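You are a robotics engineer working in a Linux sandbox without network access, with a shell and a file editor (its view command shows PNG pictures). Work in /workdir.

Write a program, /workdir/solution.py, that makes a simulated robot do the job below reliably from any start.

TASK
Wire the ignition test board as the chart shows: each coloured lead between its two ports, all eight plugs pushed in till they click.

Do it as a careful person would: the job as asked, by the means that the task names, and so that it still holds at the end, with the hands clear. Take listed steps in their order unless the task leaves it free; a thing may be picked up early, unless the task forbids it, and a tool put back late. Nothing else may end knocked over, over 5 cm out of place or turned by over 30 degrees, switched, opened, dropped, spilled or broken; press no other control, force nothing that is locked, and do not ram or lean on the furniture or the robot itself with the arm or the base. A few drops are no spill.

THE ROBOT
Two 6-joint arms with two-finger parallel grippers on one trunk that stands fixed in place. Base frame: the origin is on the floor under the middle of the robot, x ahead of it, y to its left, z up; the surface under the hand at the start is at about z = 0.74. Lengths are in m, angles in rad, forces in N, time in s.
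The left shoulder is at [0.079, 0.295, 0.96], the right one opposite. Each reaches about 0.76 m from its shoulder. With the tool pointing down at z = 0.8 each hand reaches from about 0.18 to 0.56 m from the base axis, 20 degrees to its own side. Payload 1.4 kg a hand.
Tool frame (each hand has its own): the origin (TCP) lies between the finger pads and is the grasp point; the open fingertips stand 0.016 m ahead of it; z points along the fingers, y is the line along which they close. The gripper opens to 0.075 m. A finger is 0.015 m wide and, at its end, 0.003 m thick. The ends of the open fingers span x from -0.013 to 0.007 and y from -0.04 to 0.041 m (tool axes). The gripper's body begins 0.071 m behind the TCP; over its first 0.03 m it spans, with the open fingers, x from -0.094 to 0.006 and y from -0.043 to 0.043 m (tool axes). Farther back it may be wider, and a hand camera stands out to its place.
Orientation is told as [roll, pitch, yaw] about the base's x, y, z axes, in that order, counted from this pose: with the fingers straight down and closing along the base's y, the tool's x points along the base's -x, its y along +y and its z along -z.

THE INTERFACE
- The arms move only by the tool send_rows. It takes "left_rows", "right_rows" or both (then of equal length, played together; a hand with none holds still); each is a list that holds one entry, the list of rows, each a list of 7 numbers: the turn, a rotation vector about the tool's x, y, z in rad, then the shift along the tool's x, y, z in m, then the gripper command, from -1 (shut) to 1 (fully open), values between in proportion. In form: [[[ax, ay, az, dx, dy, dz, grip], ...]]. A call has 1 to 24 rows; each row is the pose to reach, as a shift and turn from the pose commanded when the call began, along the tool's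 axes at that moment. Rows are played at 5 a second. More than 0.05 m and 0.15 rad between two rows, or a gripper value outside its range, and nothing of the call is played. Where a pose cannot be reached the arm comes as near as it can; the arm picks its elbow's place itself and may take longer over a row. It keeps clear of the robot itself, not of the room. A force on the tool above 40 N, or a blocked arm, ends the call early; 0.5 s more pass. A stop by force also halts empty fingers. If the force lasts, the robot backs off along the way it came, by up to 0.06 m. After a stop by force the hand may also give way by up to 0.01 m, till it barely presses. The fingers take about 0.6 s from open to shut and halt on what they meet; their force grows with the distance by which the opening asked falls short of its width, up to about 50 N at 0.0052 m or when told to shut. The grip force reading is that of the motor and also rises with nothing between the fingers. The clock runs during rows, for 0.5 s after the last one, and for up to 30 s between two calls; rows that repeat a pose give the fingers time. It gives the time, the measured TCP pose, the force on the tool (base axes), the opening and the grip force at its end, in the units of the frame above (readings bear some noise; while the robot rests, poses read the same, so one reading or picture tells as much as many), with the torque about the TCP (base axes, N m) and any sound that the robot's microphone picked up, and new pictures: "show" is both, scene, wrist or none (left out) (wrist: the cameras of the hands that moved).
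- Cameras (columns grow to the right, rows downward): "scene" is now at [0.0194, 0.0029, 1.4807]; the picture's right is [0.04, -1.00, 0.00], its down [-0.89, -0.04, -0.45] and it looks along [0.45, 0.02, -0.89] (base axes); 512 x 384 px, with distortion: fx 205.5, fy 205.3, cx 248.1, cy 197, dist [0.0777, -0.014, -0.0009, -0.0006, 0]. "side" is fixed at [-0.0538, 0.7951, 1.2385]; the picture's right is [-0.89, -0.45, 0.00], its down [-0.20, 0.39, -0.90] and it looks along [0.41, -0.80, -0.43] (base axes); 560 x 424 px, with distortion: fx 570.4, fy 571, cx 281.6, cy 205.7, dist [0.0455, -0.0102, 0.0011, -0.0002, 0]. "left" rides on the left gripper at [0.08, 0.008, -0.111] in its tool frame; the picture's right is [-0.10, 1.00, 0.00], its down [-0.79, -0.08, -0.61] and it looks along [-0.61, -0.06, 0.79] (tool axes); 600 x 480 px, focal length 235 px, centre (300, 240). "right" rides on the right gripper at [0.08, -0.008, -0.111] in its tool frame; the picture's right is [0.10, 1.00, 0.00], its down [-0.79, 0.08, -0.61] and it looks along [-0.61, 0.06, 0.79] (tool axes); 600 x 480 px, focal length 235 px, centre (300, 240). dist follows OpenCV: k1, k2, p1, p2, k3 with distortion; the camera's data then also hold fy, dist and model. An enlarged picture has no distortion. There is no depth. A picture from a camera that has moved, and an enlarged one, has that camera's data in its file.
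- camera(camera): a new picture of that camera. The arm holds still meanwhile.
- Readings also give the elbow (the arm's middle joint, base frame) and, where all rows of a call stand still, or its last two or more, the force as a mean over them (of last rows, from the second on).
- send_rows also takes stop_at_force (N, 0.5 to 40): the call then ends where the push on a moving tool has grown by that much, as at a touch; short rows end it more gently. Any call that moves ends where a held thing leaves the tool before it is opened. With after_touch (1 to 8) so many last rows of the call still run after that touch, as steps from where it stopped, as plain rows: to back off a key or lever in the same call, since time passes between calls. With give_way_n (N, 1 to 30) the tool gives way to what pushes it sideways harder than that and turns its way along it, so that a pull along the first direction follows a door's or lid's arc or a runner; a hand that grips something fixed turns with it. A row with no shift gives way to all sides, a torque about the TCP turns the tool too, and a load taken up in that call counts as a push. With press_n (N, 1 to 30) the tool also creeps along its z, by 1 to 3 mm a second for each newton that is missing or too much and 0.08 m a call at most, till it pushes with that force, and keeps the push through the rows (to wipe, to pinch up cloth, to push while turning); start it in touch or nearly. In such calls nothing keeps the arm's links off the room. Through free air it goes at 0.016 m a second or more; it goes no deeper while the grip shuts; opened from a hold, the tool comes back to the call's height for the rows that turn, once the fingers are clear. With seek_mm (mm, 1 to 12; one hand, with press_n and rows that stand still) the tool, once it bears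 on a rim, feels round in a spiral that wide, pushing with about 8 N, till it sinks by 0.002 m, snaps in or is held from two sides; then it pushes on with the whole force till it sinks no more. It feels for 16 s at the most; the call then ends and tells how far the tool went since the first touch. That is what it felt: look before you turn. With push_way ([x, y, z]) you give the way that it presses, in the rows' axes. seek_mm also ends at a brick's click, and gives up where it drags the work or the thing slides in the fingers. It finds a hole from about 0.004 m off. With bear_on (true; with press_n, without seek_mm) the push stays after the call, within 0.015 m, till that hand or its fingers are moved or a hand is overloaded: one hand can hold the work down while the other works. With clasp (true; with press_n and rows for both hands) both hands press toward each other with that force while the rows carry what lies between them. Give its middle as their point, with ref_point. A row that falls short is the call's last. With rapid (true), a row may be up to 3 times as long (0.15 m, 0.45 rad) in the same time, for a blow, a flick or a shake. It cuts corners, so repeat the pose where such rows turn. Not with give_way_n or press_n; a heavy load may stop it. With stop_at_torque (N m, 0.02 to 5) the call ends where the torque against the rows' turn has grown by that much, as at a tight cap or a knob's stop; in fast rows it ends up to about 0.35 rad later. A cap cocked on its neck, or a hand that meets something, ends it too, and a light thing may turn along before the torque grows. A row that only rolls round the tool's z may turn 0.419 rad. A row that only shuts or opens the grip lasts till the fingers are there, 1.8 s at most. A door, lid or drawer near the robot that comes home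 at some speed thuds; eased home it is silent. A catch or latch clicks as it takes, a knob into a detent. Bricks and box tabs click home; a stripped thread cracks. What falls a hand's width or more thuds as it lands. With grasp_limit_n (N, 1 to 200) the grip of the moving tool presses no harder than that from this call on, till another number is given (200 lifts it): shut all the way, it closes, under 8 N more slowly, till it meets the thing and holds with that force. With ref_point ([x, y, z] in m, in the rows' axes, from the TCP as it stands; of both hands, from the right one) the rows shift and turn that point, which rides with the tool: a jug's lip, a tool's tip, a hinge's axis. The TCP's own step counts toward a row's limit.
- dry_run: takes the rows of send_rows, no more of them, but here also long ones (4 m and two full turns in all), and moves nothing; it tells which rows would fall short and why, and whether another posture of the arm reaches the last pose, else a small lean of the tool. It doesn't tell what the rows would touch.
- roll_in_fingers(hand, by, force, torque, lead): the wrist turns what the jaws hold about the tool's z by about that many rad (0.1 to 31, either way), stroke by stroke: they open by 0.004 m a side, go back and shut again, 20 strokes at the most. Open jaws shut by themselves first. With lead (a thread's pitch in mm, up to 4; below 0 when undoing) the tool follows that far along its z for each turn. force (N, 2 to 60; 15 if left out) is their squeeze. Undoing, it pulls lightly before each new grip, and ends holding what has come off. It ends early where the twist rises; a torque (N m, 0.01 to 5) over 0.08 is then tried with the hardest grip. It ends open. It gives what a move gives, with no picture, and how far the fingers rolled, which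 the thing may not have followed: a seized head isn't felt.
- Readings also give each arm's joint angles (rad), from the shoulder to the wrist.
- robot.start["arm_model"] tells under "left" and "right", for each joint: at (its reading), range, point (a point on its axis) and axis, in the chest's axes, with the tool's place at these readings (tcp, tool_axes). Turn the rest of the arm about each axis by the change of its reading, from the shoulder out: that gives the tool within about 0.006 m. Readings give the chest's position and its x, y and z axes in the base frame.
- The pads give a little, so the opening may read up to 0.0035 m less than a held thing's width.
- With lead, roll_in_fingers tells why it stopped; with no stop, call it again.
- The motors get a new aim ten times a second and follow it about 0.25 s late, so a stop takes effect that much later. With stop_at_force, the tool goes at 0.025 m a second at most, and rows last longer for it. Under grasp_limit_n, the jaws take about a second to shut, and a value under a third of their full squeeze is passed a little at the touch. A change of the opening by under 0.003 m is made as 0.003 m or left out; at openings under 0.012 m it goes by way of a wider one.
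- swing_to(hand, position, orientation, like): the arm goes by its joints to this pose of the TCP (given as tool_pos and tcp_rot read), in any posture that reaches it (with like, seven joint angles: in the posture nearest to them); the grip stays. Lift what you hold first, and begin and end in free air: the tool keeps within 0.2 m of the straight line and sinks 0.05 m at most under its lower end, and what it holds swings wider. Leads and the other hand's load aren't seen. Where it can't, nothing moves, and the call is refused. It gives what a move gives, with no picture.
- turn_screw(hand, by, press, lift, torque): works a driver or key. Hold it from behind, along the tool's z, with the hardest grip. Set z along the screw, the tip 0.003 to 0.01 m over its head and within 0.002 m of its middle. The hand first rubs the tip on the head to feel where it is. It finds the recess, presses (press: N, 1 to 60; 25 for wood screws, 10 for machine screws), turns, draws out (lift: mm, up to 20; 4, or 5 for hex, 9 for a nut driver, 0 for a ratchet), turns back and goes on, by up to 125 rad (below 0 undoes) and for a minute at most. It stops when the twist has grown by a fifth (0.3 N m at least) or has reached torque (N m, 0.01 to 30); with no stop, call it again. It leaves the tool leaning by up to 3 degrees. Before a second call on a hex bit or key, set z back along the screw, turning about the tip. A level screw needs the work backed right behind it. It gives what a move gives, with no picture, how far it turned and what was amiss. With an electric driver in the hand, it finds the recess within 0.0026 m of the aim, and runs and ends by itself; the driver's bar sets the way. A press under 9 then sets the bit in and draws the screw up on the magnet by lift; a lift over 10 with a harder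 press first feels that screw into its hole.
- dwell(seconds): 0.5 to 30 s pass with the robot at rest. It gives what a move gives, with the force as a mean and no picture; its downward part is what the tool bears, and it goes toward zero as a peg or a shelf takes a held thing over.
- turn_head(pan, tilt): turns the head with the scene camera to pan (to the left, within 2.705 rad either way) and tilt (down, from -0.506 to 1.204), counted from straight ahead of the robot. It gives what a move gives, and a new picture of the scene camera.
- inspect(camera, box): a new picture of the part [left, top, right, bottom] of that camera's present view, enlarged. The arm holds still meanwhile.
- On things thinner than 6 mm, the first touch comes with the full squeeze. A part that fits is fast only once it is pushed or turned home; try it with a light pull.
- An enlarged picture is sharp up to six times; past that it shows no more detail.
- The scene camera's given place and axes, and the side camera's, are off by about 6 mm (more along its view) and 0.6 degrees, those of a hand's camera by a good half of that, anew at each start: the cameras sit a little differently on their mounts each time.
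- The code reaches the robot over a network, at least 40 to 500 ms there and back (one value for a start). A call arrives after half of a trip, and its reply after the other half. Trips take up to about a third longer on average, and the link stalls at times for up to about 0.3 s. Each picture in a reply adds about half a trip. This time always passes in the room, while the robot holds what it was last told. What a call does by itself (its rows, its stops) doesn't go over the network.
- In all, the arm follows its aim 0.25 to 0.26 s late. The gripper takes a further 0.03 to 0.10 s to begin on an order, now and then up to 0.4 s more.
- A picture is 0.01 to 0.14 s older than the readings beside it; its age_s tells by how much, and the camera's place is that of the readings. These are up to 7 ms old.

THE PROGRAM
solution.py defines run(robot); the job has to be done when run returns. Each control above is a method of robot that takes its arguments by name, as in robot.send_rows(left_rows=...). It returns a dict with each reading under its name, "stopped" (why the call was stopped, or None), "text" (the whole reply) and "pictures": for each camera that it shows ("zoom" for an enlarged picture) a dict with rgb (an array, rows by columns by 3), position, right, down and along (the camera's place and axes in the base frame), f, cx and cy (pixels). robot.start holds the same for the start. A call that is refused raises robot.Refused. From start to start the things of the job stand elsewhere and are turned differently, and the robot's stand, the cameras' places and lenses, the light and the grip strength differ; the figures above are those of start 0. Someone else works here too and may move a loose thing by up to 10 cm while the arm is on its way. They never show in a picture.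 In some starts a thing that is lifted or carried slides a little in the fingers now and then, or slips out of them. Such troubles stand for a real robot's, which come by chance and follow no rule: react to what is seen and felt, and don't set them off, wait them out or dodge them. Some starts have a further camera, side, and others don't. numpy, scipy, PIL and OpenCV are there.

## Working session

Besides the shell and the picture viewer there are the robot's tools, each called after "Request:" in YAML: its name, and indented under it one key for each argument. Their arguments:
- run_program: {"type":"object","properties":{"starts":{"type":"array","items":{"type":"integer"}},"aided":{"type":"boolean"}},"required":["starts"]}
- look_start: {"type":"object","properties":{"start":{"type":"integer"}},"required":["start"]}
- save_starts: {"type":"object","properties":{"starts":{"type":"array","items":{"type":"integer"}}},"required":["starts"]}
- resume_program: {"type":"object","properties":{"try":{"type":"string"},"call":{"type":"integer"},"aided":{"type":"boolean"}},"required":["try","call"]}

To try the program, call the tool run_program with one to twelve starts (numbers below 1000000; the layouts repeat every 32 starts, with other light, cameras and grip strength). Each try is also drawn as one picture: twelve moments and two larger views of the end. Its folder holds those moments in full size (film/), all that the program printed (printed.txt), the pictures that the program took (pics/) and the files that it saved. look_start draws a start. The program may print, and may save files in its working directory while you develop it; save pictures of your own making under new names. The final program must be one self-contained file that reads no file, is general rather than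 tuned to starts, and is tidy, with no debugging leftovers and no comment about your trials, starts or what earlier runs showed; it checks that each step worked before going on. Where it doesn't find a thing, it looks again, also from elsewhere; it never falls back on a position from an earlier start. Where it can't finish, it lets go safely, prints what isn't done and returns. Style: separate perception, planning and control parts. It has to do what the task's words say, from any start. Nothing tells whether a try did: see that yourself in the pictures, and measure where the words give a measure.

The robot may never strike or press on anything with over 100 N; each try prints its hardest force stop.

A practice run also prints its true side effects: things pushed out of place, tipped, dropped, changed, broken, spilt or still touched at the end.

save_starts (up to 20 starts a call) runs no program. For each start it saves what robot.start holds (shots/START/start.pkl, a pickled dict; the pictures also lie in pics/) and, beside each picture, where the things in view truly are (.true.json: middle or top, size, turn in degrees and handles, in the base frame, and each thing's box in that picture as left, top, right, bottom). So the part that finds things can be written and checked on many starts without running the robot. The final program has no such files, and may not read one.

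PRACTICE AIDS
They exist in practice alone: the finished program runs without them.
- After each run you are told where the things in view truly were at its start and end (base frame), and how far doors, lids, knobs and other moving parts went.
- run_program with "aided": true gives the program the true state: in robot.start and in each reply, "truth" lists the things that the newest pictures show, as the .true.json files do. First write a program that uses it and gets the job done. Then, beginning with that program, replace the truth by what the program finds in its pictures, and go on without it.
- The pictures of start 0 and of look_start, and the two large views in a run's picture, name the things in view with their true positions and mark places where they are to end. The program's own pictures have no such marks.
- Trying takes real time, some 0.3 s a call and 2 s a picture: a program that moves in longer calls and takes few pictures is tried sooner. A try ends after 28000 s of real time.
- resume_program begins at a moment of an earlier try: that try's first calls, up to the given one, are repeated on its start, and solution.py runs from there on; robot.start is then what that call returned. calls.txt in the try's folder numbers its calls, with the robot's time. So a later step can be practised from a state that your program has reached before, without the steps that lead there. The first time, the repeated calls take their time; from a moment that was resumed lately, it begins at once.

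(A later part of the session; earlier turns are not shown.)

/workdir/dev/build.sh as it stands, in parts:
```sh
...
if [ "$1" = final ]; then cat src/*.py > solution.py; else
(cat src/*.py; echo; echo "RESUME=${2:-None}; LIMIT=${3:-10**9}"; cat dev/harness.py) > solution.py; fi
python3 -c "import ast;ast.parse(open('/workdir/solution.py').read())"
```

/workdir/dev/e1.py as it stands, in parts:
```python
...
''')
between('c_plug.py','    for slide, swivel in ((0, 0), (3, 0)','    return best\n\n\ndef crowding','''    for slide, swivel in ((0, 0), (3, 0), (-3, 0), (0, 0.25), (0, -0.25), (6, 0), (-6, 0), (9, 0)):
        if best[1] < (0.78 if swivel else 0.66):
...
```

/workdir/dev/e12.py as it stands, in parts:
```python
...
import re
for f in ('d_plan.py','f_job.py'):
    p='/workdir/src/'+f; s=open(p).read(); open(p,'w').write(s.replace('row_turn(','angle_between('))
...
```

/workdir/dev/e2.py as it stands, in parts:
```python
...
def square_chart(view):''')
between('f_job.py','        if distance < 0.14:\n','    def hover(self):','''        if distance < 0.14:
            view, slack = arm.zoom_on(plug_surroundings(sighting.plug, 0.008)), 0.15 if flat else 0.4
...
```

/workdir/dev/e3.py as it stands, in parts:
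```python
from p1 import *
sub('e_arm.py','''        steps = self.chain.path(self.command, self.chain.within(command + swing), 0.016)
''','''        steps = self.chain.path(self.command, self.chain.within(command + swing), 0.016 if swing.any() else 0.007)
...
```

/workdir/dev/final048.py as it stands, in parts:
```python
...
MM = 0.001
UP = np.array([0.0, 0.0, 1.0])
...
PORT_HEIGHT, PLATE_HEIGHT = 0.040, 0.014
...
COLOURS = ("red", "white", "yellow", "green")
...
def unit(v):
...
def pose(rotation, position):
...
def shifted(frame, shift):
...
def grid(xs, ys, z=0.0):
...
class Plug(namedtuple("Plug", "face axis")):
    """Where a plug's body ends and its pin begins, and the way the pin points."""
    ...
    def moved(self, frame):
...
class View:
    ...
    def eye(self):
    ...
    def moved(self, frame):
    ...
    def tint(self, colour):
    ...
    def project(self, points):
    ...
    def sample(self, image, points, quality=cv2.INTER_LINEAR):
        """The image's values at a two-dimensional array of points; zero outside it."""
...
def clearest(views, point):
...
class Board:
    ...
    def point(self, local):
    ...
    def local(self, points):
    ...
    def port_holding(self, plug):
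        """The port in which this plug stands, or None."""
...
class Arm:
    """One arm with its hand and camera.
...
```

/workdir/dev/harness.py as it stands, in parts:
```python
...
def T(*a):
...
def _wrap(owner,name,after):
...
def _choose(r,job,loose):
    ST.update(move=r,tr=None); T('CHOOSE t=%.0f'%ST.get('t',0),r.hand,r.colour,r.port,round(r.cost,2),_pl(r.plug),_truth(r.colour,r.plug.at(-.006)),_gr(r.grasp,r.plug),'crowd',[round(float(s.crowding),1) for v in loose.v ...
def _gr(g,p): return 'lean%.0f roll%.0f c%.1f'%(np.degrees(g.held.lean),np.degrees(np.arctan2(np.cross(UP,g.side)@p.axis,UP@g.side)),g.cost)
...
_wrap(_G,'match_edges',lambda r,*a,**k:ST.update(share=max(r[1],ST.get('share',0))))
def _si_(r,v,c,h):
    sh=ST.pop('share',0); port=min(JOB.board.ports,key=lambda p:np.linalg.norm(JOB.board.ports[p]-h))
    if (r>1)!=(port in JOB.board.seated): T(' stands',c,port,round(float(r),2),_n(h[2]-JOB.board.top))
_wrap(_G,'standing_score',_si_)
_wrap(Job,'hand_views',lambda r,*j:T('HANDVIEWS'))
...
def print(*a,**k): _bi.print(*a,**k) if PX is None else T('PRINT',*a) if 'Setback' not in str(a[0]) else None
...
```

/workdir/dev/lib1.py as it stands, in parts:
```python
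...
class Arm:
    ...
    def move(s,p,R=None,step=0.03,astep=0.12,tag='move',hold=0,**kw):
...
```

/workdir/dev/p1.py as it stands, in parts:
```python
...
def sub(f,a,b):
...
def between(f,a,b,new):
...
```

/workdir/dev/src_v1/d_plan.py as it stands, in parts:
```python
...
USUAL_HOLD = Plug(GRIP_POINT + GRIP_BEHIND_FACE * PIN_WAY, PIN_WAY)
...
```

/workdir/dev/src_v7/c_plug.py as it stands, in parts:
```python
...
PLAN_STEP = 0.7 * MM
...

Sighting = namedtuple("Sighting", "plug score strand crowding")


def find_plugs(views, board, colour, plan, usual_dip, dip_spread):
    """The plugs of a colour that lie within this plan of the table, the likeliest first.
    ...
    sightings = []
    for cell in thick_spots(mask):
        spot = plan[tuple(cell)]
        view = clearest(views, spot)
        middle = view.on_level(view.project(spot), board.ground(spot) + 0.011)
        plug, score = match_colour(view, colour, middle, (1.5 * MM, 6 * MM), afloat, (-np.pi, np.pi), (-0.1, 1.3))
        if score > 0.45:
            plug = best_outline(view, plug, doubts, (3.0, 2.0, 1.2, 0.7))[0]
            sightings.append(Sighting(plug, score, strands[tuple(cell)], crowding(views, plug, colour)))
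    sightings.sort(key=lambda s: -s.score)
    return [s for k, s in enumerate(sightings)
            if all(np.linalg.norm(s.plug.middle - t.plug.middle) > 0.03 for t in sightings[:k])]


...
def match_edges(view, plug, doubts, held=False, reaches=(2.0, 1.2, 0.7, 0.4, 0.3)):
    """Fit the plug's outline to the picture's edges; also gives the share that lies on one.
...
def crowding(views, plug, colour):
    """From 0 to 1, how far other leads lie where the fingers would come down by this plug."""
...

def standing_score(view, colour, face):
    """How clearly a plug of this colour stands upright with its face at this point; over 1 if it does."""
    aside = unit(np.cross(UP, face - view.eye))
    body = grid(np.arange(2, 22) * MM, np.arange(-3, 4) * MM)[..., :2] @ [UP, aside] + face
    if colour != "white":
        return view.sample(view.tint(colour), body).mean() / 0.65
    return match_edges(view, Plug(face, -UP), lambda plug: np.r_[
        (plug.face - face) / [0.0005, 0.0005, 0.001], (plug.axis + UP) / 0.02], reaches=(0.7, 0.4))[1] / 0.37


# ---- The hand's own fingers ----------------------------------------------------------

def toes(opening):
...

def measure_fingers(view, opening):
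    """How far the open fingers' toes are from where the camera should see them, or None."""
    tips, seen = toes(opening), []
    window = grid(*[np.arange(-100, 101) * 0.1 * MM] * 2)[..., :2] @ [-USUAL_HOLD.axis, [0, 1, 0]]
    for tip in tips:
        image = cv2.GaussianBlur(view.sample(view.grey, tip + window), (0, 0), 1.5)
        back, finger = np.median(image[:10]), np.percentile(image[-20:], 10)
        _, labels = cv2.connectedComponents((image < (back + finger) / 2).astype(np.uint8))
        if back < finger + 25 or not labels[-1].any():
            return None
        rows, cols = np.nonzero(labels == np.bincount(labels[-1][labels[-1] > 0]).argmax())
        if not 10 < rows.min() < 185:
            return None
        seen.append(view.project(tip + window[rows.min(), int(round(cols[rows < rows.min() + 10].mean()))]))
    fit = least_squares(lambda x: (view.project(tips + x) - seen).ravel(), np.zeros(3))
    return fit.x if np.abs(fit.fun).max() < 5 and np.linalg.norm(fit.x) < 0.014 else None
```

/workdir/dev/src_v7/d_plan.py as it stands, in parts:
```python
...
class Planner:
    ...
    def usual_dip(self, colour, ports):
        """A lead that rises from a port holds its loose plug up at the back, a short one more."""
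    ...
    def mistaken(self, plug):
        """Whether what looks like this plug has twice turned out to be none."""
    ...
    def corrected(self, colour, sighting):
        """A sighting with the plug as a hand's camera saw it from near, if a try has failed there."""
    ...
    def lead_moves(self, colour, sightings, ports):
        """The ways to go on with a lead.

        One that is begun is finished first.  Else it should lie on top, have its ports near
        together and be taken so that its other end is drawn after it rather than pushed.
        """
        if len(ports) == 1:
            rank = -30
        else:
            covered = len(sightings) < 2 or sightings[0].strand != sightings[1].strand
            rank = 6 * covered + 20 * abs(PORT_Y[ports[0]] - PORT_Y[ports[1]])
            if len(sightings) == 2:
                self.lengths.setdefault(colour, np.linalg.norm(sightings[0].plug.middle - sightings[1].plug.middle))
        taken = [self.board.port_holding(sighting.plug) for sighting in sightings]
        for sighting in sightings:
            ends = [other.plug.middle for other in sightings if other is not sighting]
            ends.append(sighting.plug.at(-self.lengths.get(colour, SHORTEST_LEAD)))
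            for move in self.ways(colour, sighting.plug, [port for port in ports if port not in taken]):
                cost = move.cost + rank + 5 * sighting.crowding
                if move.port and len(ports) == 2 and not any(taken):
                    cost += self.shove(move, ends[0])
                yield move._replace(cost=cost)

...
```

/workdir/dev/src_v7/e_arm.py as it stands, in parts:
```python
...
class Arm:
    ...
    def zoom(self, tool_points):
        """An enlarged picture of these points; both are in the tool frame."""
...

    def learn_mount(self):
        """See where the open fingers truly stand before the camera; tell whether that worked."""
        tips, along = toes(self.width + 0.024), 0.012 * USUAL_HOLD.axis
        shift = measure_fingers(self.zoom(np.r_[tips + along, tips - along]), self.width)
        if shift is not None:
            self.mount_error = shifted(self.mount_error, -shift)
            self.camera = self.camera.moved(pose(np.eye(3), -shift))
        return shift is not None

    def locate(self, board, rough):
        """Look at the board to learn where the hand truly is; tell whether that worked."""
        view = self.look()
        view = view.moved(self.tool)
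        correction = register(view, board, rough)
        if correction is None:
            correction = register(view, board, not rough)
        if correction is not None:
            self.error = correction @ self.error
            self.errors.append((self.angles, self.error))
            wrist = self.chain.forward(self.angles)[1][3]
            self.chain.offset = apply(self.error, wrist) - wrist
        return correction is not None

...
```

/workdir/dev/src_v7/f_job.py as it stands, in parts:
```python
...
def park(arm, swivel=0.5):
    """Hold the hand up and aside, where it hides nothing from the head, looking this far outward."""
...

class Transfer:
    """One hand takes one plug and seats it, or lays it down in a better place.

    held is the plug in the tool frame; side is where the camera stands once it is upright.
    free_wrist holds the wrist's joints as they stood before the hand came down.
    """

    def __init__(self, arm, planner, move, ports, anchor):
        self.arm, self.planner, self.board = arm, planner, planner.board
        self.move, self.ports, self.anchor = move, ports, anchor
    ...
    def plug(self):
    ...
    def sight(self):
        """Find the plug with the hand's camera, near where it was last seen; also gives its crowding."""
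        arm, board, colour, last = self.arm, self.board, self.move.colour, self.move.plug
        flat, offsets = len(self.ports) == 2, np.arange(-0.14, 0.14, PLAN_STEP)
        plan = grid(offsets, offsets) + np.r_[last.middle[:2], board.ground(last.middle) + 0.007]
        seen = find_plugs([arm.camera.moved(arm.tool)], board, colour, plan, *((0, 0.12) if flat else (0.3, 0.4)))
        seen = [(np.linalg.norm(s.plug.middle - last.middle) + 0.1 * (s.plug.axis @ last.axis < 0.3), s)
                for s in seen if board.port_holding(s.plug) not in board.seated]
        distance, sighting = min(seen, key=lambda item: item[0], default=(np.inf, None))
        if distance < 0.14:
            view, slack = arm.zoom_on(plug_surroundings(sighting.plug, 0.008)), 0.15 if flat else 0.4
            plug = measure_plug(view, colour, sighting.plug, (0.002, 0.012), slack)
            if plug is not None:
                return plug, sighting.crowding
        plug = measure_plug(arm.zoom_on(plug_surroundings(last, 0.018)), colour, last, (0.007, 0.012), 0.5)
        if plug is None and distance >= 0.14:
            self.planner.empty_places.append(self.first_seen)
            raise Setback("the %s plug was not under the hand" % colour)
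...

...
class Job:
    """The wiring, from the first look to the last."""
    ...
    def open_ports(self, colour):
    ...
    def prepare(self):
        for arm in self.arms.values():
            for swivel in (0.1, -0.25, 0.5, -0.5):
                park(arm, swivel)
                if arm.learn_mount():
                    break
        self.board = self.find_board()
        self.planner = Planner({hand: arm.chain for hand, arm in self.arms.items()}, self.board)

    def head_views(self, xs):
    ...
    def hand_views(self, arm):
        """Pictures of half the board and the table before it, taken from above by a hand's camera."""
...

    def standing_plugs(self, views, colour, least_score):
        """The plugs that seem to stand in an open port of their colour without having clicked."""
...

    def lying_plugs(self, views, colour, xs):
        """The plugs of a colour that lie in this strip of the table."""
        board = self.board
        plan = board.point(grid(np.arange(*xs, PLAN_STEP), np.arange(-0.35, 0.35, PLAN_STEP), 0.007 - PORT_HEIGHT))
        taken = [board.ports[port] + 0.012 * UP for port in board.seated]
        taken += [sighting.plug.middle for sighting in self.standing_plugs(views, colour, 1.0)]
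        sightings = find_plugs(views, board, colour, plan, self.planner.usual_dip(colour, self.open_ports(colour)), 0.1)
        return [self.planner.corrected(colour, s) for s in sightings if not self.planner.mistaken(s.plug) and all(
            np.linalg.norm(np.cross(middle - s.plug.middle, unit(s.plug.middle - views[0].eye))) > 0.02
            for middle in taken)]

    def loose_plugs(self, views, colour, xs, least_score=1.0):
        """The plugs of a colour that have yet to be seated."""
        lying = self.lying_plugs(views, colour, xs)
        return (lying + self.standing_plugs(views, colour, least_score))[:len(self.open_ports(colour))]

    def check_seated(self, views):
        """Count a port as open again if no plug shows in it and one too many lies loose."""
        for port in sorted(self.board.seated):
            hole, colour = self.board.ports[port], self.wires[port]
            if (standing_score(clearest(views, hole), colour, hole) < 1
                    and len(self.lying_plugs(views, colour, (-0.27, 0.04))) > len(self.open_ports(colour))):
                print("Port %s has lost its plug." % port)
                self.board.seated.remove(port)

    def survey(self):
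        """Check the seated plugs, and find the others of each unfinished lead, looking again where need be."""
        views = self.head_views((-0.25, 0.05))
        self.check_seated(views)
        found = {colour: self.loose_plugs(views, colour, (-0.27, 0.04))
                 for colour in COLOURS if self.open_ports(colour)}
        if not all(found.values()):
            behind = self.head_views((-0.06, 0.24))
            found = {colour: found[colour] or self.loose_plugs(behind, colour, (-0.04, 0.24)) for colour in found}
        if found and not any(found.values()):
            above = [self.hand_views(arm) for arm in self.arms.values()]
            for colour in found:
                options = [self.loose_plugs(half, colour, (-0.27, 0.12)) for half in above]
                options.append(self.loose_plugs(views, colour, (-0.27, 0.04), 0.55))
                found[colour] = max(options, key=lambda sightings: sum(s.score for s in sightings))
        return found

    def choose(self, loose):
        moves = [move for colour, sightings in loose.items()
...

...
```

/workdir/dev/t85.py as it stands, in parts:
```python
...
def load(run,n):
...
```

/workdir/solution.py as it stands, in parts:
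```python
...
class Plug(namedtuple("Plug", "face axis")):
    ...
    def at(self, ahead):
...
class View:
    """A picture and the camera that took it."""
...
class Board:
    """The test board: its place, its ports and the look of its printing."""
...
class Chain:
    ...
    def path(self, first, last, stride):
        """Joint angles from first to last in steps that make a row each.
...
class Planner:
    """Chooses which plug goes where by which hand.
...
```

```bash
cd /workdir/dev; cat p1.py; cat > e13.py <<'EOF'
from p1 import *
# ---- perception: standing plugs -------------------------------------------------------
between('c_plug.py','def standing_score(view, colour, face):','# ---- The hand\'s own fingers','''def standing_score(views, colour, hole):
    """How clearly a plug of this colour stands in this hole, on the scale of a sighting's score."""
    view, faces = clearest(views, hole), hole + np.outer([0.0055, 0.011, 0.0], UP)
    if colour == "white":
        return 1.3 * max(match_edges(view, Plug(face, -UP), lambda plug: np.r_[
            (plug.face - face) / [0.0005, 0.0005, 0.001], (plug.axis + UP) / 0.02], reaches=(0.7, 0.4))[1]
            for face in faces)
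    body = grid(np.arange(2, 22) * MM, np.arange(-3, 4) * MM)[..., :2] @ [UP, unit(np.cross(UP, hole - view.eye))]
    return 0.8 * max(view.sample(view.tint(colour), face + body).mean() for face in faces)


def really_standing(views, board, colour, plug):
    """Whether what looks like this lying plug is one that stands in a port."""
    ray = unit(plug.middle - views[0].eye)
    return any(np.linalg.norm(np.cross(hole + 0.012 * UP - plug.middle, ray)) < 0.02
               and standing_score(views, colour, hole) > (FAINT if port in board.seated else SURE)
               for port, hole in board.ports.items())


''')
sub('c_plug.py','''Sighting = namedtuple("Sighting", "plug score strand crowding")
''','''# A sighting that scores under SURE may well be a stretch of cable.
Sighting = namedtuple("Sighting", "plug score strand crowding")
SURE, LIKELY, FAINT = 0.66, 0.5, 0.28
''')
sub('c_plug.py','''            sightings.append(Sighting(plug, score, strands[tuple(cell)], crowding(views, plug, colour)))
''','''            if not really_standing(views, board, colour, plug):
                sightings.append(Sighting(plug, score, strands[tuple(cell)], crowding(views, plug, colour)))
''')
# ---- fingers --------------------------------------------------------------------------
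between('c_plug.py','def measure_fingers(view, opening):','    fit = least_squares(lambda x: (view.project(tips + x)','''def measure_fingers(view, opening):
    """How far the open fingers' toes are from where the camera should see them, or None."""
    tips, seen = toes(opening), []
    window = grid(*[np.arange(-140, 141) * 0.1 * MM] * 2)[..., :2] @ [-USUAL_HOLD.axis, [0, 1, 0]]
    for tip in tips:
        image = cv2.GaussianBlur(view.sample(view.grey, tip + window), (0, 0), 1.5)
        back, finger = np.median(image[20:50]), np.percentile(image[-20:], 10)
        _, labels = cv2.connectedComponents((image < (back + finger) / 2).astype(np.uint8))
        if back < finger + 25 or not labels[-1].any():
            return None
        rows, cols = np.nonzero(labels == np.bincount(labels[-1][labels[-1] > 0]).argmax())
        if not 10 < rows.min() < 265:
            return None
        seen.append(view.project(tip + window[rows.min(), int(round(cols[rows < rows.min() + 10].mean()))]))
''')
sub('c_plug.py','np.linalg.norm(fit.x) < 0.014 else None','np.linalg.norm(fit.x) < 0.03 else None')
between('e_arm.py','    def learn_mount(self):','    def locate(self, board, rough):','''    def see_fingers(self):
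        """How far the open fingers stand from where the camera should see them, or None."""
        tips, along = toes(self.width + 0.032), 0.016 * USUAL_HOLD.axis
        return measure_fingers(self.zoom(np.r_[tips + along, tips - along]), self.width)

    def correct_mount(self, shift):
        self.mount_error = shifted(self.mount_error, -shift)
        self.camera = self.camera.moved(pose(np.eye(3), -shift))

''')
sub('f_job.py','''class Transfer:
''','''def learn_mount(arm):
    """Learn how the camera sits on the hand, from its fingers as seen alike against two backgrounds."""
    shifts = []
    for swivel in (0.1, -0.25, 0.5, -0.5, 0.3, -0.08, -0.38):
        park(arm, swivel)
        shift = arm.see_fingers()
        if shift is not None:
            if any(np.linalg.norm(shift - other) < 0.001 for other in shifts):
                return arm.correct_mount(shift)
            shifts.append(shift)
    print("The %s hand's camera does not see its fingers clearly." % arm.hand)
    if shifts:
        arm.correct_mount(np.median(shifts, 0))


class Transfer:
''')
sub('f_job.py','''            for swivel in (0.1, -0.25, 0.5, -0.5):
                park(arm, swivel)
                if arm.learn_mount():
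                    break
''','''            learn_mount(arm)
''')
sub('f_job.py','''        seen = [(np.linalg.norm(s.plug.middle - last.middle) + 0.1 * (s.plug.axis @ last.axis < 0.3), s)
                for s in seen if board.port_holding(s.plug) not in board.seated]
''','''        seen = [(np.linalg.norm(s.plug.middle - last.middle) + 0.1 * (s.plug.axis @ last.axis < 0.3), s)
                for s in seen if board.port_holding(s.plug) is None]
''')
between('f_job.py','    def standing_plugs(self, views, colour, least_score):','    def choose(self, loose):','''    def lying_plugs(self, views, colour, xs):
        """The plugs of a colour that lie in this strip of the table."""
        board, planner = self.board, self.planner
        plan = board.point(grid(np.arange(*xs, PLAN_STEP), np.arange(-0.35, 0.35, PLAN_STEP), 0.007 - PORT_HEIGHT))
        sightings = find_plugs(views, board, colour, plan, planner.usual_dip(colour, self.open_ports(colour)), 0.1)
        return [planner.corrected(colour, s) for s in sightings if not planner.mistaken(s.plug)]

    def loose_plugs(self, views, colour, xs, least_score=LIKELY):
        """The plugs of a colour that have yet to be seated, lying or standing in their ports, the likeliest first."""
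        holes = [self.board.ports[port] for port in self.open_ports(colour)]
        standing = [Sighting(Plug(hole + 0.0055 * UP, -UP), standing_score(views, colour, hole), None, 0.0)
                    for hole in holes]
        sightings = self.lying_plugs(views, colour, xs) + [s for s in standing if s.score > least_score]
        return sorted(sightings, key=lambda s: -s.score)[:len(holes)]

    def check_seated(self, views):
        """Count a port as open again if no plug shows in it and one too many lies loose."""
        for port in sorted(self.board.seated):
            colour = self.wires[port]
            if standing_score(views, colour, self.board.ports[port]) < LIKELY and sum(
                    s.score > SURE for s in self.lying_plugs(views, colour, (-0.27, 0.04))) > len(self.open_ports(colour)):
                print("Port %s has lost its plug." % port)
                self.board.seated.remove(port)

    def survey(self):
        """Check the seated plugs, and find the others of each unfinished lead, looking again where need be."""
        def certainty(sightings):
            return sightings[0].score if sightings else 0.0

        views = self.head_views((-0.25, 0.05))
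        self.check_seated(views)
        found = {colour: self.loose_plugs(views, colour, (-0.27, 0.04))
                 for colour in COLOURS if self.open_ports(colour)}
        doubtful = [colour for colour in found if certainty(found[colour]) < SURE]
        if doubtful:
            behind = self.head_views((-0.06, 0.24))
            for colour in doubtful:
                found[colour] = max(found[colour], self.loose_plugs(behind, colour, (-0.04, 0.24)), key=certainty)
        if found and max(map(certainty, found.values())) < SURE:
            above = [self.hand_views(arm) for arm in self.arms.values()]
            for colour in found:
                options = [self.loose_plugs(half, colour, (-0.27, 0.12)) for half in above]
                options.append(found[colour] or self.loose_plugs(views, colour, (-0.27, 0.04), FAINT))
                found[colour] = max(options, key=certainty)
        return found

''')
sub('d_plan.py','''                cost = move.cost + rank + 5 * sighting.crowding
''','''                cost = move.cost + rank + 5 * sighting.crowding + 45 * (sighting.score < SURE)
''')
sub('harness.py' if False else 'c_plug.py','# A sighting that scores under SURE may well be a stretch of cable.','# What scores under SURE may well be a stretch of cable rather than a plug.')
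EOF
python3 e13.py; cd ..; python3 - <<'EOF'
s=open('/workdir/dev/harness.py').read()
a=s.index('def _si_(r,v,c,h):'); b=s.index("_wrap(_G,'standing_score',_si_)")
s=s[:a]+'''def _si_(r,v,c,h):
    sh=ST.pop('share',0); port=min(JOB.board.ports,key=lambda p:np.linalg.norm(JOB.board.ports[p]-h))
    if (r>LIKELY)!=(port in JOB.board.seated and JOB.wires[port]==c): T(' stands',c,port,round(float(r),2),'hand' if v[0].eye[2]<1.3 else '')
'''+s[b:]
s=s.replace("'crowd',[round(float(s.crowding),1) for v in loose.values() for s in v])","'crowd',[round(float(s.crowding),1) for v in loose.values() for s in v],'weak',[(c,round(float(s.score),2)) for c,v in loose.items() for s in v if s.score<.75])")
open('/workdir/dev/harness.py','w').write(s)
EOF
dev/build.sh final; python3 dev/lint.py; python3 dev/t84.py 2>&1 | grep -v "^ "
```

```text
import sys; sys.path.insert(0,'/workdir/dev')
def sub(f,a,b):
    p='/workdir/src/'+f; s=open(p).read(); assert s.count(a)==1,(f,a[:50],s.count(a)); open(p,'w').write(s.replace(a,b))
def between(f,a,b,new):
    p='/workdir/src/'+f; s=open(p).read(); assert s.count(a)==1,(f,a,s.count(a)); i=s.index(a); j=s.index(b,i+len(a)); open(p,'w').write(s[:i]+new+s[j:])
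undefined set()
unused set()
long [1903] 1977
left [[-0.0965 -0.7864 -0.6102  0.081 ]
2 None
4 None
7 None
10 None
right [[ 0.0984 -0.7861 -0.6102  0.0807]
12 None
```

```bash
cd /workdir/dev; cat > e14.py <<'EOF'
from p1 import *
sub('f_job.py','''            if standing_score(views, colour, self.board.ports[port]) < LIKELY and sum(
                    s.score > SURE for s in self.lying_plugs(views, colour, (-0.27, 0.04))) > len(self.open_ports(colour)):
                print("Port %s has lost its plug." % port)
                self.board.seated.remove(port)
''','''            if standing_score(views, colour, self.board.ports[port]) < LIKELY:
                lying = self.lying_plugs(views, colour, (-0.27, 0.04))
                if sum(s.score > SURE for s in lying) > len(self.open_ports(colour)):
                    print("Port %s has lost its plug." % port)
                    self.board.seated.remove(port)
''')
EOF
python3 e14.py; cd ..; dev/build.sh final; python3 dev/lint.py; cp solution.py dev/final050.py; cat > dev/t87.py <<'EOF'
import sys,pickle,glob; sys.path.insert(0,'/workdir/dev')
import final050 as S, numpy as np, cv2
from multiprocessing import Pool
def V(p): return S.View(dict(p,rgb=cv2.imdecode(p['rgb'],1)))
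def one(f):
    D=pickle.load(open(f,'rb')); out=[]
    b=S.Board([V(v) for v in D['board'][0]],D['board'][1])
    J=S.Job.__new__(S.Job); J.board=b; J.planner=S.Planner({},b)
    for d in D['head']:
        vs=[V(v) for v in d['views']]; J.wires=d['wires']; b.seated=set(d['seated']); J.planner.lengths=d['lengths']
        J.check_seated(vs)
        for p in d['seated']: out.append(('seated',J.wires[p],float(S.standing_score(vs,J.wires[p],b.ports[p]))))
        for c in S.COLOURS:
            if not J.open_ports(c): continue
            tr=[t for t in d['truth'] if t['name'].startswith(c)]
            R=J.loose_plugs(vs,c,(-.27,.04))
            e=[min([np.linalg.norm(s.plug.at(-.006)-t['at']) for t in tr]+[.099]) for s in R]
            if len(R)<len(J.open_ports(c)) or max(e)>.012 or min(s.score for s in R)<S.SURE: out.append(('odd',f[-10:-4],d['n'],c,J.open_ports(c),np.round(e,3),[round(float(s.score),2) for s in R]))
            else: out.append(('ok',))
    return out
if __name__=='__main__':
    R=sum(Pool(2).map(one,sorted(glob.glob('/workdir/dev/sets/04*.pkl')),1),[])
    print(sum(r[0]=='ok' for r in R)); [print(r) for r in R if r[0]=='odd']
    for c in S.COLOURS: print(c,np.sort([r[2] for r in R if r[0]=='seated' and r[1]==c])[:6].round(2))
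EOF
python3 dev/t87.py; dev/build.sh dev None 24
```

```text
undefined set()
unused set()
long [] 1978
Port 1 has lost its plug.
Port 1 has lost its plug.
Port C has lost its plug.
477
('odd', '040.23', 231, 'yellow', ['4'], array([], dtype=float64), [])
('odd', '040.23', 274, 'yellow', ['4'], array([], dtype=float64), [])
('odd', '040.23', 310, 'yellow', ['4'], array([], dtype=float64), [])
('odd', '040.23', 314, 'yellow', ['4'], array([], dtype=float64), [])
('odd', '040.23', 318, 'yellow', ['4'], array([], dtype=float64), [])
('odd', '040.23', 322, 'yellow', ['4'], array([], dtype=float64), [])
('odd', '040.23', 326, 'yellow', ['4'], array([], dtype=float64), [])
('odd', '040.23', 330, 'yellow', ['4'], array([], dtype=float64), [])
('odd', '040.23', 334, 'yellow', ['4'], array([], dtype=float64), [])
('odd', '040.23', 338, 'yellow', ['4'], array([], dtype=float64), [])
('odd', '040.23', 342, 'yellow', ['4'], array([], dtype=float64), [])
('odd', '040.23', 346, 'yellow', ['4'], array([], dtype=float64), [])
('odd', '040.23', 350, 'yellow', ['4'], array([], dtype=float64), [])
('odd', '040.23', 354, 'yellow', ['4'], array([], dtype=float64), [])
('odd', '040.23', 358, 'yellow', ['4'], array([], dtype=float64), [])
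('odd', '040.23', 362, 'yellow', ['4'], array([], dtype=float64), [])
('odd', '040.23', 366, 'yellow', ['4'], array([], dtype=float64), [])
('odd', '040.23', 370, 'yellow', ['4'], array([], dtype=float64), [])
('odd', '040.23', 374, 'yellow', ['4'], array([], dtype=float64), [])
('odd', '040.23', 378, 'yellow', ['4'], array([], dtype=float64), [])
('odd', '040.23', 382, 'yellow', ['4'], array([], dtype=float64), [])
('odd', '040.23', 386, 'yellow', ['4'], array([], dtype=float64), [])
('odd', '040.23', 390, 'yellow', ['4'], array([], dtype=float64), [])
('odd', '040.23', 394, 'yellow', ['4'], array([], dtype=float64), [])
('odd', '040.23', 398, 'yellow', ['4'], array([], dtype=float64), [])
('odd', '040.23', 402, 'yellow', ['4'], array([], dtype=float64), [])
red [0.65 0.65 0.73 0.74 0.78 0.8 ]
white [0.21 0.21 0.22 0.22 0.22 0.23]
yellow [0.8 0.8 0.8 0.8 0.8 0.8]
green [0.61 0.7  0.72 0.72 0.75 0.77]
```

Request:
run_program:
  starts: [338,47,8,1,11,56]
  aided: true

```text
start 338: the program ran to its end; ended at 38 s after 24 calls; force stops 0; side effects: none; picture: runs/051_start338/film.png
truly, at the start (base frame, m): red lead middle [0.304, 0.023, 0.742]; red bullet plug middle [0.304, 0.222, 0.746], turned 8.0 degrees; red bullet plug middle [0.303, -0.176, 0.746], turned 179.0 degrees; white lead middle [0.34, 0.01, 0.742]; white bullet plug middle [0.341, 0.169, 0.746], turned 178.0 degrees; white bullet plug middle [0.34, -0.149, 0.746], turned 7.0 degrees; yellow lead middle [0.371, 0.054, 0.742]; yellow bullet plug middle [0.373, 0.253, 0.746], turned 177.0 degrees; yellow bullet plug middle [0.369, -0.145, 0.746], turned 160.0 degrees; green lead middle [0.414, -0.035, 0.742]; green bullet plug middle [0.411, 0.124, 0.746], turned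 2.0 degrees; green bullet plug middle [0.418, -0.194, 0.746], turned 13.0 degrees; case dowel middle [0.39, 0.35, 0.754], turned 90.0 degrees; thrust washer middle [0.332, 0.35, 0.748], turned 90.0 degrees; countershaft middle [0.5, 0.345, 0.795], turned 90.0 degrees; shift drum middle [0.45, 0.395, 0.791], turned 90.0 degrees
truly, at the end (base frame, m): red lead middle [0.304, 0.023, 0.742]; red bullet plug middle [0.304, 0.222, 0.746], turned 5.0 degrees; red bullet plug middle [0.303, -0.176, 0.746], turned 179.0 degrees; white lead middle [0.34, 0.01, 0.742]; white bullet plug middle [0.341, 0.169, 0.746], turned 178.0 degrees; white bullet plug middle [0.34, -0.149, 0.746], turned 7.0 degrees; yellow lead middle [0.371, 0.054, 0.742]; yellow bullet plug middle [0.373, 0.253, 0.746], turned 177.0 degrees; yellow bullet plug middle [0.369, -0.145, 0.746], turned 174.0 degrees; green lead middle [0.414, -0.035, 0.742]; green bullet plug middle [0.411, 0.124, 0.746], turned 2.0 degrees; green bullet plug middle [0.418, -0.194, 0.746], turned 13.0 degrees; thrust washer middle [0.332, 0.35, 0.748], turned 90.0 degrees; case dowel middle [0.39, 0.35, 0.754], turned 90.0 degrees; thrust washer middle [0.332, 0.4, 0.748], turned 90.0 degrees; countershaft middle [0.5, 0.345, 0.795], turned 90.0 degrees
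seated 0 calls 25 setbacks 0 rests 0

start 47: the program ran to its end; ended at 41 s after 24 calls; force stops 0; side effects: none; picture: runs/051_start47/film.png
truly, at the start (base frame, m): red lead middle [0.304, 0.034, 0.743]; red bullet plug middle [0.346, 0.227, 0.746], turned -7.0 degrees; red bullet plug middle [0.295, -0.16, 0.746], turned -172.0 degrees; white lead middle [0.317, -0.05, 0.744]; white bullet plug middle [0.314, 0.109, 0.746], turned 11.0 degrees; white bullet plug middle [0.319, -0.209, 0.746], turned 178.0 degrees; yellow lead middle [0.311, -0.011, 0.742]; yellow bullet plug middle [0.293, 0.183, 0.746], turned 170.0 degrees; yellow bullet plug middle [0.354, -0.202, 0.746], turned -176.0 degrees; green lead middle [0.396, -0.003, 0.742]; green bullet plug middle [0.39, 0.156, 0.746], turned 3.0 degrees; green bullet plug middle [0.402, -0.162, 0.746], turned 14.0 degrees; thrust washer middle [0.332, 0.3, 0.748], turned 90.0 degrees; case dowel middle [0.39, 0.3, 0.754], turned 90.0 degrees; blue work t-shirt middle [0.469, -0.457, 0.783], its own corners (two of the hem, then the upper outer ends) [[0.585, -0.491, 0.742], [0.515, -0.349, 0.742], [0.464, -0.379, 0.749], [0.493, -0.499, 0.741]], the middle of its top edge [0.401, -0.353, 0.745], 12% lying open; thrust washer middle [0.332, 0.35, 0.748], turned 90.0 degrees
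truly, at the end (base frame, m): red lead middle [0.304, 0.034, 0.743]; red bullet plug middle [0.346, 0.227, 0.746], turned -7.0 degrees; red bullet plug middle [0.295, -0.16, 0.746], turned -172.0 degrees; white lead middle [0.317, -0.05, 0.744]; white bullet plug middle [0.314, 0.109, 0.746], turned 11.0 degrees; white bullet plug middle [0.319, -0.209, 0.746], turned 178.0 degrees; yellow lead middle [0.311, -0.011, 0.742]; yellow bullet plug middle [0.293, 0.183, 0.746], turned 170.0 degrees; yellow bullet plug middle [0.354, -0.202, 0.746], turned -176.0 degrees; green lead middle [0.396, -0.003, 0.742]; green bullet plug middle [0.39, 0.156, 0.746], turned 3.0 degrees; green bullet plug middle [0.402, -0.162, 0.746], turned 14.0 degrees; shift drum middle [0.45, 0.345, 0.791], turned 90.0 degrees; purple marked gear middle [0.32, 0.56, 0.748], turned 90.0 degrees; case dowel middle [0.39, 0.35, 0.754], turned 90.0 degrees; thrust washer middle [0.332, 0.35, 0.748], turned 90.0 degrees
seated 0 calls 25 setbacks 0 rests 0

start 8: the program ran to its end; ended at 38 s after 24 calls; force stops 0; side effects: none; picture: runs/051_start8/film.png
truly, at the start (base frame, m): red lead middle [0.238, 0.089, 0.743]; red bullet plug middle [0.272, 0.285, 0.746], turned 169.0 degrees; red bullet plug middle [0.226, -0.108, 0.746], turned 5.0 degrees; white lead middle [0.242, 0.067, 0.746]; white bullet plug middle [0.22, 0.223, 0.746], turned -167.0 degrees; white bullet plug middle [0.24, -0.091, 0.746], turned -3.0 degrees; yellow lead middle [0.283, 0.042, 0.742]; yellow bullet plug middle [0.291, 0.241, 0.746], turned 172.0 degrees; yellow bullet plug middle [0.274, -0.156, 0.746], turned 172.0 degrees; green lead middle [0.334, 0.022, 0.742]; green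 bullet plug middle [0.338, 0.181, 0.746], turned 0.0 degrees; green bullet plug middle [0.331, -0.137, 0.746], turned 10.0 degrees; countershaft middle [0.45, 0.395, 0.795], turned 90.0 degrees; case dowel middle [0.34, 0.4, 0.754], turned 90.0 degrees; thrust washer middle [0.282, 0.4, 0.748], turned 90.0 degrees; shift drum middle [0.4, 0.445, 0.791], turned 90.0 degrees
truly, at the end (base frame, m): red lead middle [0.238, 0.089, 0.743]; red bullet plug middle [0.272, 0.285, 0.746], turned 169.0 degrees; red bullet plug middle [0.226, -0.108, 0.746], turned 5.0 degrees; white lead middle [0.242, 0.067, 0.746]; white bullet plug middle [0.22, 0.223, 0.746], turned -167.0 degrees; white bullet plug middle [0.24, -0.091, 0.746], turned -3.0 degrees; yellow lead middle [0.283, 0.042, 0.742]; yellow bullet plug middle [0.291, 0.241, 0.746], turned 172.0 degrees; yellow bullet plug middle [0.274, -0.156, 0.746], turned 172.0 degrees; green lead middle [0.334, 0.022, 0.742]; green bullet plug middle [0.338, 0.181, 0.746], turned 0.0 degrees; green bullet plug middle [0.331, -0.137, 0.746], turned 10.0 degrees; shift drum middle [0.4, 0.445, 0.791], turned 90.0 degrees; blue work t-shirt middle [0.419, -0.357, 0.783], its own corners (two of the hem, then the upper outer ends) [[0.535, -0.391, 0.742], [0.465, -0.249, 0.742], [0.414, -0.279, 0.749], [0.443, -0.399, 0.741]], the middle of its top edge [0.351, -0.253, 0.745], 12% lying open; countershaft middle [0.45, 0.395, 0.795], turned 90.0 degrees; case dowel middle [0.34, 0.45, 0.754], turned 90.0 degrees
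seated 0 calls 25 setbacks 0 rests 0

start 1: the program ran to its end; ended at 40 s after 24 calls; force stops 0; side effects: ig white lead a is still touched; picture: runs/051_start1/film.png
truly, at the start (base frame, m): red lead middle [0.332, 0.042, 0.742]; red bullet plug middle [0.334, 0.241, 0.746], turned 8.0 degrees; red bullet plug middle [0.33, -0.157, 0.746], turned 179.0 degrees; white lead middle [0.383, -0.002, 0.742]; white bullet plug middle [0.374, 0.157, 0.746], turned -178.0 degrees; white bullet plug middle [0.393, -0.161, 0.746], turned 11.0 degrees; yellow lead middle [0.411, -0.03, 0.742]; yellow bullet plug middle [0.407, 0.169, 0.746], turned 179.0 degrees; yellow bullet plug middle [0.416, -0.229, 0.746], turned 162.0 degrees; green lead middle [0.457, 0.07, 0.742]; green bullet plug middle [0.461, 0.229, 0.746], turned 0.0 degrees; green bullet plug middle [0.453, -0.089, 0.746], turned 10.0 degrees; thrust washer middle [0.382, 0.35, 0.748], turned 90.0 degrees; case dowel middle [0.44, 0.35, 0.754], turned 90.0 degrees; thrust washer middle [0.382, 0.4, 0.748], turned 90.0 degrees; case dowel middle [0.44, 0.4, 0.754], turned 90.0 degrees
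truly, at the end (base frame, m): red lead middle [0.332, 0.042, 0.742]; red bullet plug middle [0.334, 0.241, 0.746], turned 8.0 degrees; red bullet plug middle [0.33, -0.157, 0.746], turned 179.0 degrees; white lead middle [0.383, -0.002, 0.742]; white bullet plug middle [0.373, 0.157, 0.746], turned 4.0 degrees; white bullet plug middle [0.395, -0.161, 0.746], turned -177.0 degrees; yellow lead middle [0.411, -0.03, 0.742]; yellow bullet plug middle [0.407, 0.169, 0.746], turned 178.0 degrees; yellow bullet plug middle [0.416, -0.229, 0.746], turned 176.0 degrees; green lead middle [0.457, 0.07, 0.742]; green bullet plug middle [0.461, 0.229, 0.746], turned 0.0 degrees; green bullet plug middle [0.453, -0.089, 0.746], turned 10.0 degrees; case dowel middle [0.44, 0.35, 0.754], turned 90.0 degrees; thrust washer middle [0.382, 0.4, 0.748], turned 90.0 degrees; case dowel middle [0.44, 0.4, 0.754], turned 90.0 degrees; countershaft middle [0.55, 0.345, 0.795], turned 90.0 degrees
seated 0 calls 25 setbacks 0 rests 0

start 11: the program ran to its end; ended at 44 s after 24 calls; force stops 0; side effects: none; picture: runs/051_start11/film.png
truly, at the start (base frame, m): red lead middle [0.285, 0.042, 0.742]; red bullet plug middle [0.296, 0.241, 0.746], turned 5.0 degrees; red bullet plug middle [0.274, -0.157, 0.746], turned 176.0 degrees; white lead middle [0.343, 0.102, 0.742]; white bullet plug middle [0.343, 0.261, 0.746], turned 178.0 degrees; white bullet plug middle [0.344, -0.057, 0.746], turned 9.0 degrees; yellow lead middle [0.384, 0.021, 0.742]; yellow bullet plug middle [0.375, 0.217, 0.746], turned 175.0 degrees; yellow bullet plug middle [0.427, -0.172, 0.746], turned -171.0 degrees; green lead middle [0.396, 0.018, 0.746]; green bullet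 plug middle [0.416, 0.176, 0.746], turned 176.0 degrees; green bullet plug middle [0.351, -0.134, 0.746], turned -18.0 degrees; thrust washer middle [0.332, 0.4, 0.748], turned 90.0 degrees; case dowel middle [0.39, 0.4, 0.754], turned 90.0 degrees; countershaft middle [0.5, 0.395, 0.795], turned 90.0 degrees; shift drum middle [0.45, 0.445, 0.791], turned 90.0 degrees
truly, at the end (base frame, m): red lead middle [0.285, 0.042, 0.742]; red bullet plug middle [0.296, 0.241, 0.746], turned 5.0 degrees; red bullet plug middle [0.274, -0.157, 0.746], turned 176.0 degrees; white lead middle [0.343, 0.102, 0.742]; white bullet plug middle [0.343, 0.261, 0.746], turned 178.0 degrees; white bullet plug middle [0.344, -0.057, 0.746], turned 9.0 degrees; yellow lead middle [0.384, 0.021, 0.742]; yellow bullet plug middle [0.375, 0.217, 0.746], turned 175.0 degrees; yellow bullet plug middle [0.427, -0.172, 0.746], turned -171.0 degrees; green lead middle [0.396, 0.018, 0.746]; green bullet plug middle [0.416, 0.176, 0.746], turned 176.0 degrees; green bullet plug middle [0.351, -0.134, 0.746], turned -18.0 degrees; thrust washer middle [0.332, 0.4, 0.748], turned 90.0 degrees; case dowel middle [0.39, 0.4, 0.754], turned 90.0 degrees; thrust washer middle [0.332, 0.45, 0.748], turned 90.0 degrees; case dowel middle [0.39, 0.45, 0.754], turned 90.0 degrees
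seated 0 calls 25 setbacks 0 rests 0

start 56: the program ran to its end; ended at 34 s after 24 calls; force stops 0; side effects: none; picture: runs/051_start56/film.png
truly, at the start (base frame, m): red lead middle [0.359, 0.093, 0.742]; red bullet plug middle [0.373, 0.291, 0.746], turned 175.0 degrees; red bullet plug middle [0.344, -0.106, 0.746], turned -4.0 degrees; white lead middle [0.402, 0.132, 0.742]; white bullet plug middle [0.422, 0.29, 0.746], turned 168.0 degrees; white bullet plug middle [0.397, -0.026, 0.746], turned 1.0 degrees; yellow lead middle [0.385, 0.011, 0.744]; yellow bullet plug middle [0.467, 0.191, 0.746], turned 150.0 degrees; yellow bullet plug middle [0.336, -0.18, 0.746], turned -6.0 degrees; green lead middle [0.429, -0.047, 0.742]; green bullet plug middle [0.444, 0.111, 0.746], turned 0.0 degrees; green bullet plug middle [0.415, -0.206, 0.746], turned -3.0 degrees; thrust washer middle [0.382, 0.35, 0.748], turned 90.0 degrees; case dowel middle [0.44, 0.35, 0.754], turned 90.0 degrees; thrust washer middle [0.382, 0.4, 0.748], turned 90.0 degrees; countershaft middle [0.55, 0.345, 0.795], turned 90.0 degrees
truly, at the end (base frame, m): red lead middle [0.359, 0.093, 0.742]; red bullet plug middle [0.373, 0.291, 0.746], turned 175.0 degrees; red bullet plug middle [0.344, -0.106, 0.746], turned -4.0 degrees; white lead middle [0.402, 0.132, 0.742]; white bullet plug middle [0.422, 0.29, 0.746], turned 168.0 degrees; white bullet plug middle [0.397, -0.026, 0.746], turned 1.0 degrees; yellow lead middle [0.385, 0.011, 0.744]; yellow bullet plug middle [0.467, 0.191, 0.746], turned 150.0 degrees; yellow bullet plug middle [0.336, -0.18, 0.746], turned -6.0 degrees; green lead middle [0.429, -0.047, 0.742]; green bullet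 plug middle [0.444, 0.111, 0.746], turned 0.0 degrees; green bullet plug middle [0.415, -0.206, 0.746], turned -3.0 degrees; shift drum middle [0.5, 0.395, 0.791], turned 90.0 degrees; thrust washer middle [0.382, 0.4, 0.748], turned 90.0 degrees; blue work t-shirt middle [0.518, -0.407, 0.783], its own corners (two of the hem, then the upper outer ends) [[0.635, -0.441, 0.742], [0.565, -0.3, 0.742], [0.514, -0.329, 0.749], [0.543, -0.449, 0.741]], the middle of its top edge [0.451, -0.303, 0.745], 12% lying open; case dowel middle [0.44, 0.4, 0.754], turned 90.0 degrees
seated 0 calls 25 setbacks 0 rests 0
```

```bash
cd /workdir; for d in runs/051_*; do echo $d $(grep -h "fingers\|PRINT" $d/trace.txt | sed 's/ *fingers//' | tr '\n' ';'); done; for s in 47 8 1 11 56; do f=$(ls runs/04*_start$s/trace.txt | tail -1); echo $f $(grep -h "fingers" $f | sed 's/ *fingers//'| tr '\n' ';'); done; python3 - <<'EOF'
import sys,pickle,glob; sys.path.insert(0,'/workdir/dev')
import final050 as S, numpy as np, cv2
def V(p): return S.View(dict(p,rgb=cv2.imdecode(p['rgb'],1)))
for f in sorted(glob.glob('/workdir/dev/sets/04*.pkl')):
    D=pickle.load(open(f,'rb'))
    b=S.Board([V(v) for v in D['board'][0]],D['board'][1]); o=[]
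    for d in D['head']:
        vs=[V(v) for v in d['views']]
        for p in d['seated']:
            if d['wires'][p]=='white':
                s=S.standing_score(vs,'white',b.ports[p]); there=any(np.linalg.norm((t['at']-b.ports[p])[:2])<.01 for t in d['truth'])
                if s<.66: o.append((d['n'],p,round(float(s),2),there))
    print(f[-10:],o[:8],len(o))
    if '040.23' in f: print([ (b.local(t['at'])*1e3).round() for t in D['head'][-1]['truth'] if 'yellow' in t['name']])
EOF
```

```text
runs/051_start1 2 [-2.1 -1.9 -3.2]; 4 [-2.0 -1.9 -3.1]; 6 [-3.5 -2.0 1.2]; 8 [-3.4 -2.0 1.0];
runs/051_start11 2 None; 4 [-0.4 -2.2 2.0]; 6 [-0.2 -2.2 1.9]; 8 [3.8 -1.6 -5.8]; 10 None; 12 [3.7 -1.6 -5.8];
runs/051_start338 2 [11.2 1.7 -11.5]; 4 [11.2 1.7 -11.3]; 6 [2.2 -5.1 -0.6]; 8 [-1.6 -6.9 6.1]; 10 [2.2 -5.1 -0.6];
runs/051_start47 2 None; 4 None; 6 None; 8 [-2.2 3.8 -1.9]; 10 [-2.1 3.8 -1.8]; 12 [4.9 1.2 -5.0]; 14 None; 16 [5.0 1.2 -5.2];
runs/051_start56 2 None; 4 [7.9 -1.9 -7.9]; 6 None; 8 None; 10 None; 12 None; 14 [8.0 -1.8 -8.0]; 16 [7.0 -0.2 -3.7]; 18 None; 20 [7.0 -0.2 -3.7];
runs/051_start8 2 None; 4 [0.9 1.2 0.8]; 6 [0.8 1.2 0.7]; 8 [6.9 -0.2 -7.8]; 10 [6.8 -0.3 -7.7];
runs/046_start47/trace.txt 2 None; 4 None; 6 None; 8 [-2.0 3.7 -2.2]; 10 [4.9 1.2 -5.0];
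runs/041_start8/trace.txt 2 None; 4 [0.9 1.2 0.8]; 6 [6.8 -0.2 -7.7];
runs/041_start1/trace.txt 2 [-2.0 -1.9 -3.3]; 4 [-3.5 -2.0 1.2];
runs/044_start11/trace.txt 2 None; 4 [-0.4 -2.2 2.0]; 6 [3.8 -1.6 -5.8];
runs/046_start56/trace.txt 2 None; 4 [7.9 -1.9 -7.9]; 6 [7.0 -0.2 -3.7];
040.12.pkl [(50, 'C', 0.6, True), (94, 'C', 0.59, True), (148, 'C', 0.62, True), (190, 'C', 0.57, True), (230, 'C', 0.64, True), (275, 'C', 0.63, True), (316, 'C', 0.61, True), (336, 'C', 0.63, True)] 9
040.19.pkl [(84, 'C', 0.66, True), (124, 'C', 0.65, True), (154, 'C', 0.62, True), (160, 'C', 0.61, True), (166, 'C', 0.63, True), (178, 'C', 0.62, True), (184, 'C', 0.62, True), (190, 'C', 0.62, True)] 23
/040.2.pkl [(457, 'C', 0.64, True), (518, 'C', 0.65, True), (542, 'C', 0.66, True)] 3
040.23.pkl [(274, 'C', 0.49, True), (310, 'C', 0.48, True), (314, 'C', 0.47, True), (318, 'C', 0.49, True), (322, 'C', 0.48, True), (326, 'C', 0.49, True), (330, 'C', 0.48, True), (334, 'C', 0.46, True)] 25
[array([  -0., -222.,    6.]), array([ -20., -298., -254.])]
040.25.pkl [] 0
/040.3.pkl [(534, 'C', 0.56, True)] 1
/040.4.pkl [(96, 'C', 0.66, True), (181, 'C', 0.64, True), (187, 'C', 0.61, True), (193, 'C', 0.64, True), (199, 'C', 0.6, True), (205, 'C', 0.6, True), (211, 'C', 0.65, True), (217, 'C', 0.63, True)] 21
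/040.5.pkl [(50, 'C', 0.62, True), (86, 'C', 0.65, True), (241, 'C', 0.64, True)] 3
/040.6.pkl [(94, 'C', 0.57, True), (126, 'C', 0.65, True), (164, 'C', 0.64, True), (198, 'C', 0.64, True), (235, 'C', 0.59, True), (255, 'C', 0.62, True), (384, 'C', 0.66, True)] 7
/040.7.pkl [(196, 'C', 0.63, True), (237, 'C', 0.63, True), (319, 'C', 0.64, True), (331, 'C', 0.65, True), (345, 'C', 0.64, True), (369, 'C', 0.62, True), (403, 'C', 0.62, True), (447, 'C', 0.63, True)] 10
/040.8.pkl [] 0
/040.9.pkl [(56, 'C', 0.25, False), (177, '1', 0.43, False), (177, 'C', 0.24, False), (198, 'C', 0.3, False), (375, '1', 0.21, False), (375, 'C', 0.24, False), (411, 'C', 0.21, False), (507, 'C', 0.24, False)] 24
```

```bash
cd /workdir; cat > dev/t88.py <<'EOF'
import sys,pickle,glob,itertools; sys.path.insert(0,'/workdir/dev')
import final050 as S, numpy as np, cv2
def un(r):
    r=dict(r); r['pictures']={k:{**p,'rgb':cv2.imdecode(p['rgb'],1)} for k,p in r.get('pictures',{}).items()}; return r
ims=[]
for f in sorted(glob.glob('/workdir/runs/051_*/log2.pkl')):
    L=pickle.load(open(f,'rb'))
    class R: start=un(L[0][2])
    for hand in ('left','right'):
        arm=S.Arm(R,hand); vs=[]
        for n,kw,r in L[1:]:
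            if n=='turn_head': break
            if n=='inspect' and kw['camera']==hand:
                v=S.View(un(r)['pictures']['zoom']); v.pose=arm.mount; vs.append(v)
        o=[]
        for k in range(1,len(vs)+1):
            v=vs[k-1].moved(np.eye(4)); v.grey=np.max([w.grey for w in vs[:k]],0); s=S.measure_fingers(v,arm.width)
            o.append(None if s is None else (s*1e3).round(1).tolist())
        print(f[14:28],hand,o,np.ptp([w.centre for w in vs],axis=0))
        if '56' in f and hand=='left': ims=[w.grey for w in vs]+[v.grey]
ims=[cv2.resize(i,(300,240)) for i in ims]; cv2.imwrite('/workdir/dev/out.png',np.vstack([np.hstack(ims[:4]),np.hstack(ims[4:8])]))
EOF
python3 dev/t88.py
```

```text
051_start1/log left [[-2.1, -1.9, -3.2], [-2.0, -1.9, -3.1]] [0. 0.]
051_start1/log right [[-3.5, -2.0, 1.2], [-3.6, -2.0, 1.2]] [0. 0.]
051_start11/lo left [None, [-0.5, -2.2, 2.0], [-0.5, -2.2, 2.0]] [0. 0.]
051_start11/lo right [[3.8, -1.6, -5.8], None, None] [0. 0.]
051_start338/l left [[11.2, 1.7, -11.5], [11.2, 1.7, -11.3]] [0. 0.]
051_start338/l right [[2.2, -5.1, -0.6], [-1.5, -6.9, 5.9], [1.4, -5.5, 0.7]] [0. 0.]
051_start47/lo left [None, [-3.0, 3.2, 0.4], [-3.0, 3.2, 0.4], [-2.1, 3.8, -1.8], [-2.1, 3.8, -1.8]] [0. 0.]
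051_start47/lo right [[4.9, 1.2, -5.0], [5.0, 1.2, -5.2], [5.0, 1.2, -5.2]] [0. 0.]
051_start56/lo left [None, [7.9, -1.9, -7.9], [7.8, -1.9, -8.0], [7.8, -1.9, -8.0], [7.8, -1.9, -8.0], [7.8, -1.9, -8.0], [7.8, -1.9, -8.0]] [0. 0.]
051_start56/lo right [[7.0, -0.2, -3.7], None, [7.1, -0.2, -3.7]] [0. 0.]
051_start8/log left [None, [0.9, 1.2, 0.8], [0.8, 1.2, 0.8]] [0. 0.]
051_start8/log right [[6.9, -0.2, -7.8], [6.8, -0.3, -7.7]] [0. 0.][ WARN:0@1.585] global loadsave.cpp:1063 imwrite_ Unsupported depth image for selected encoder is fallbacked to CV_8U.
```

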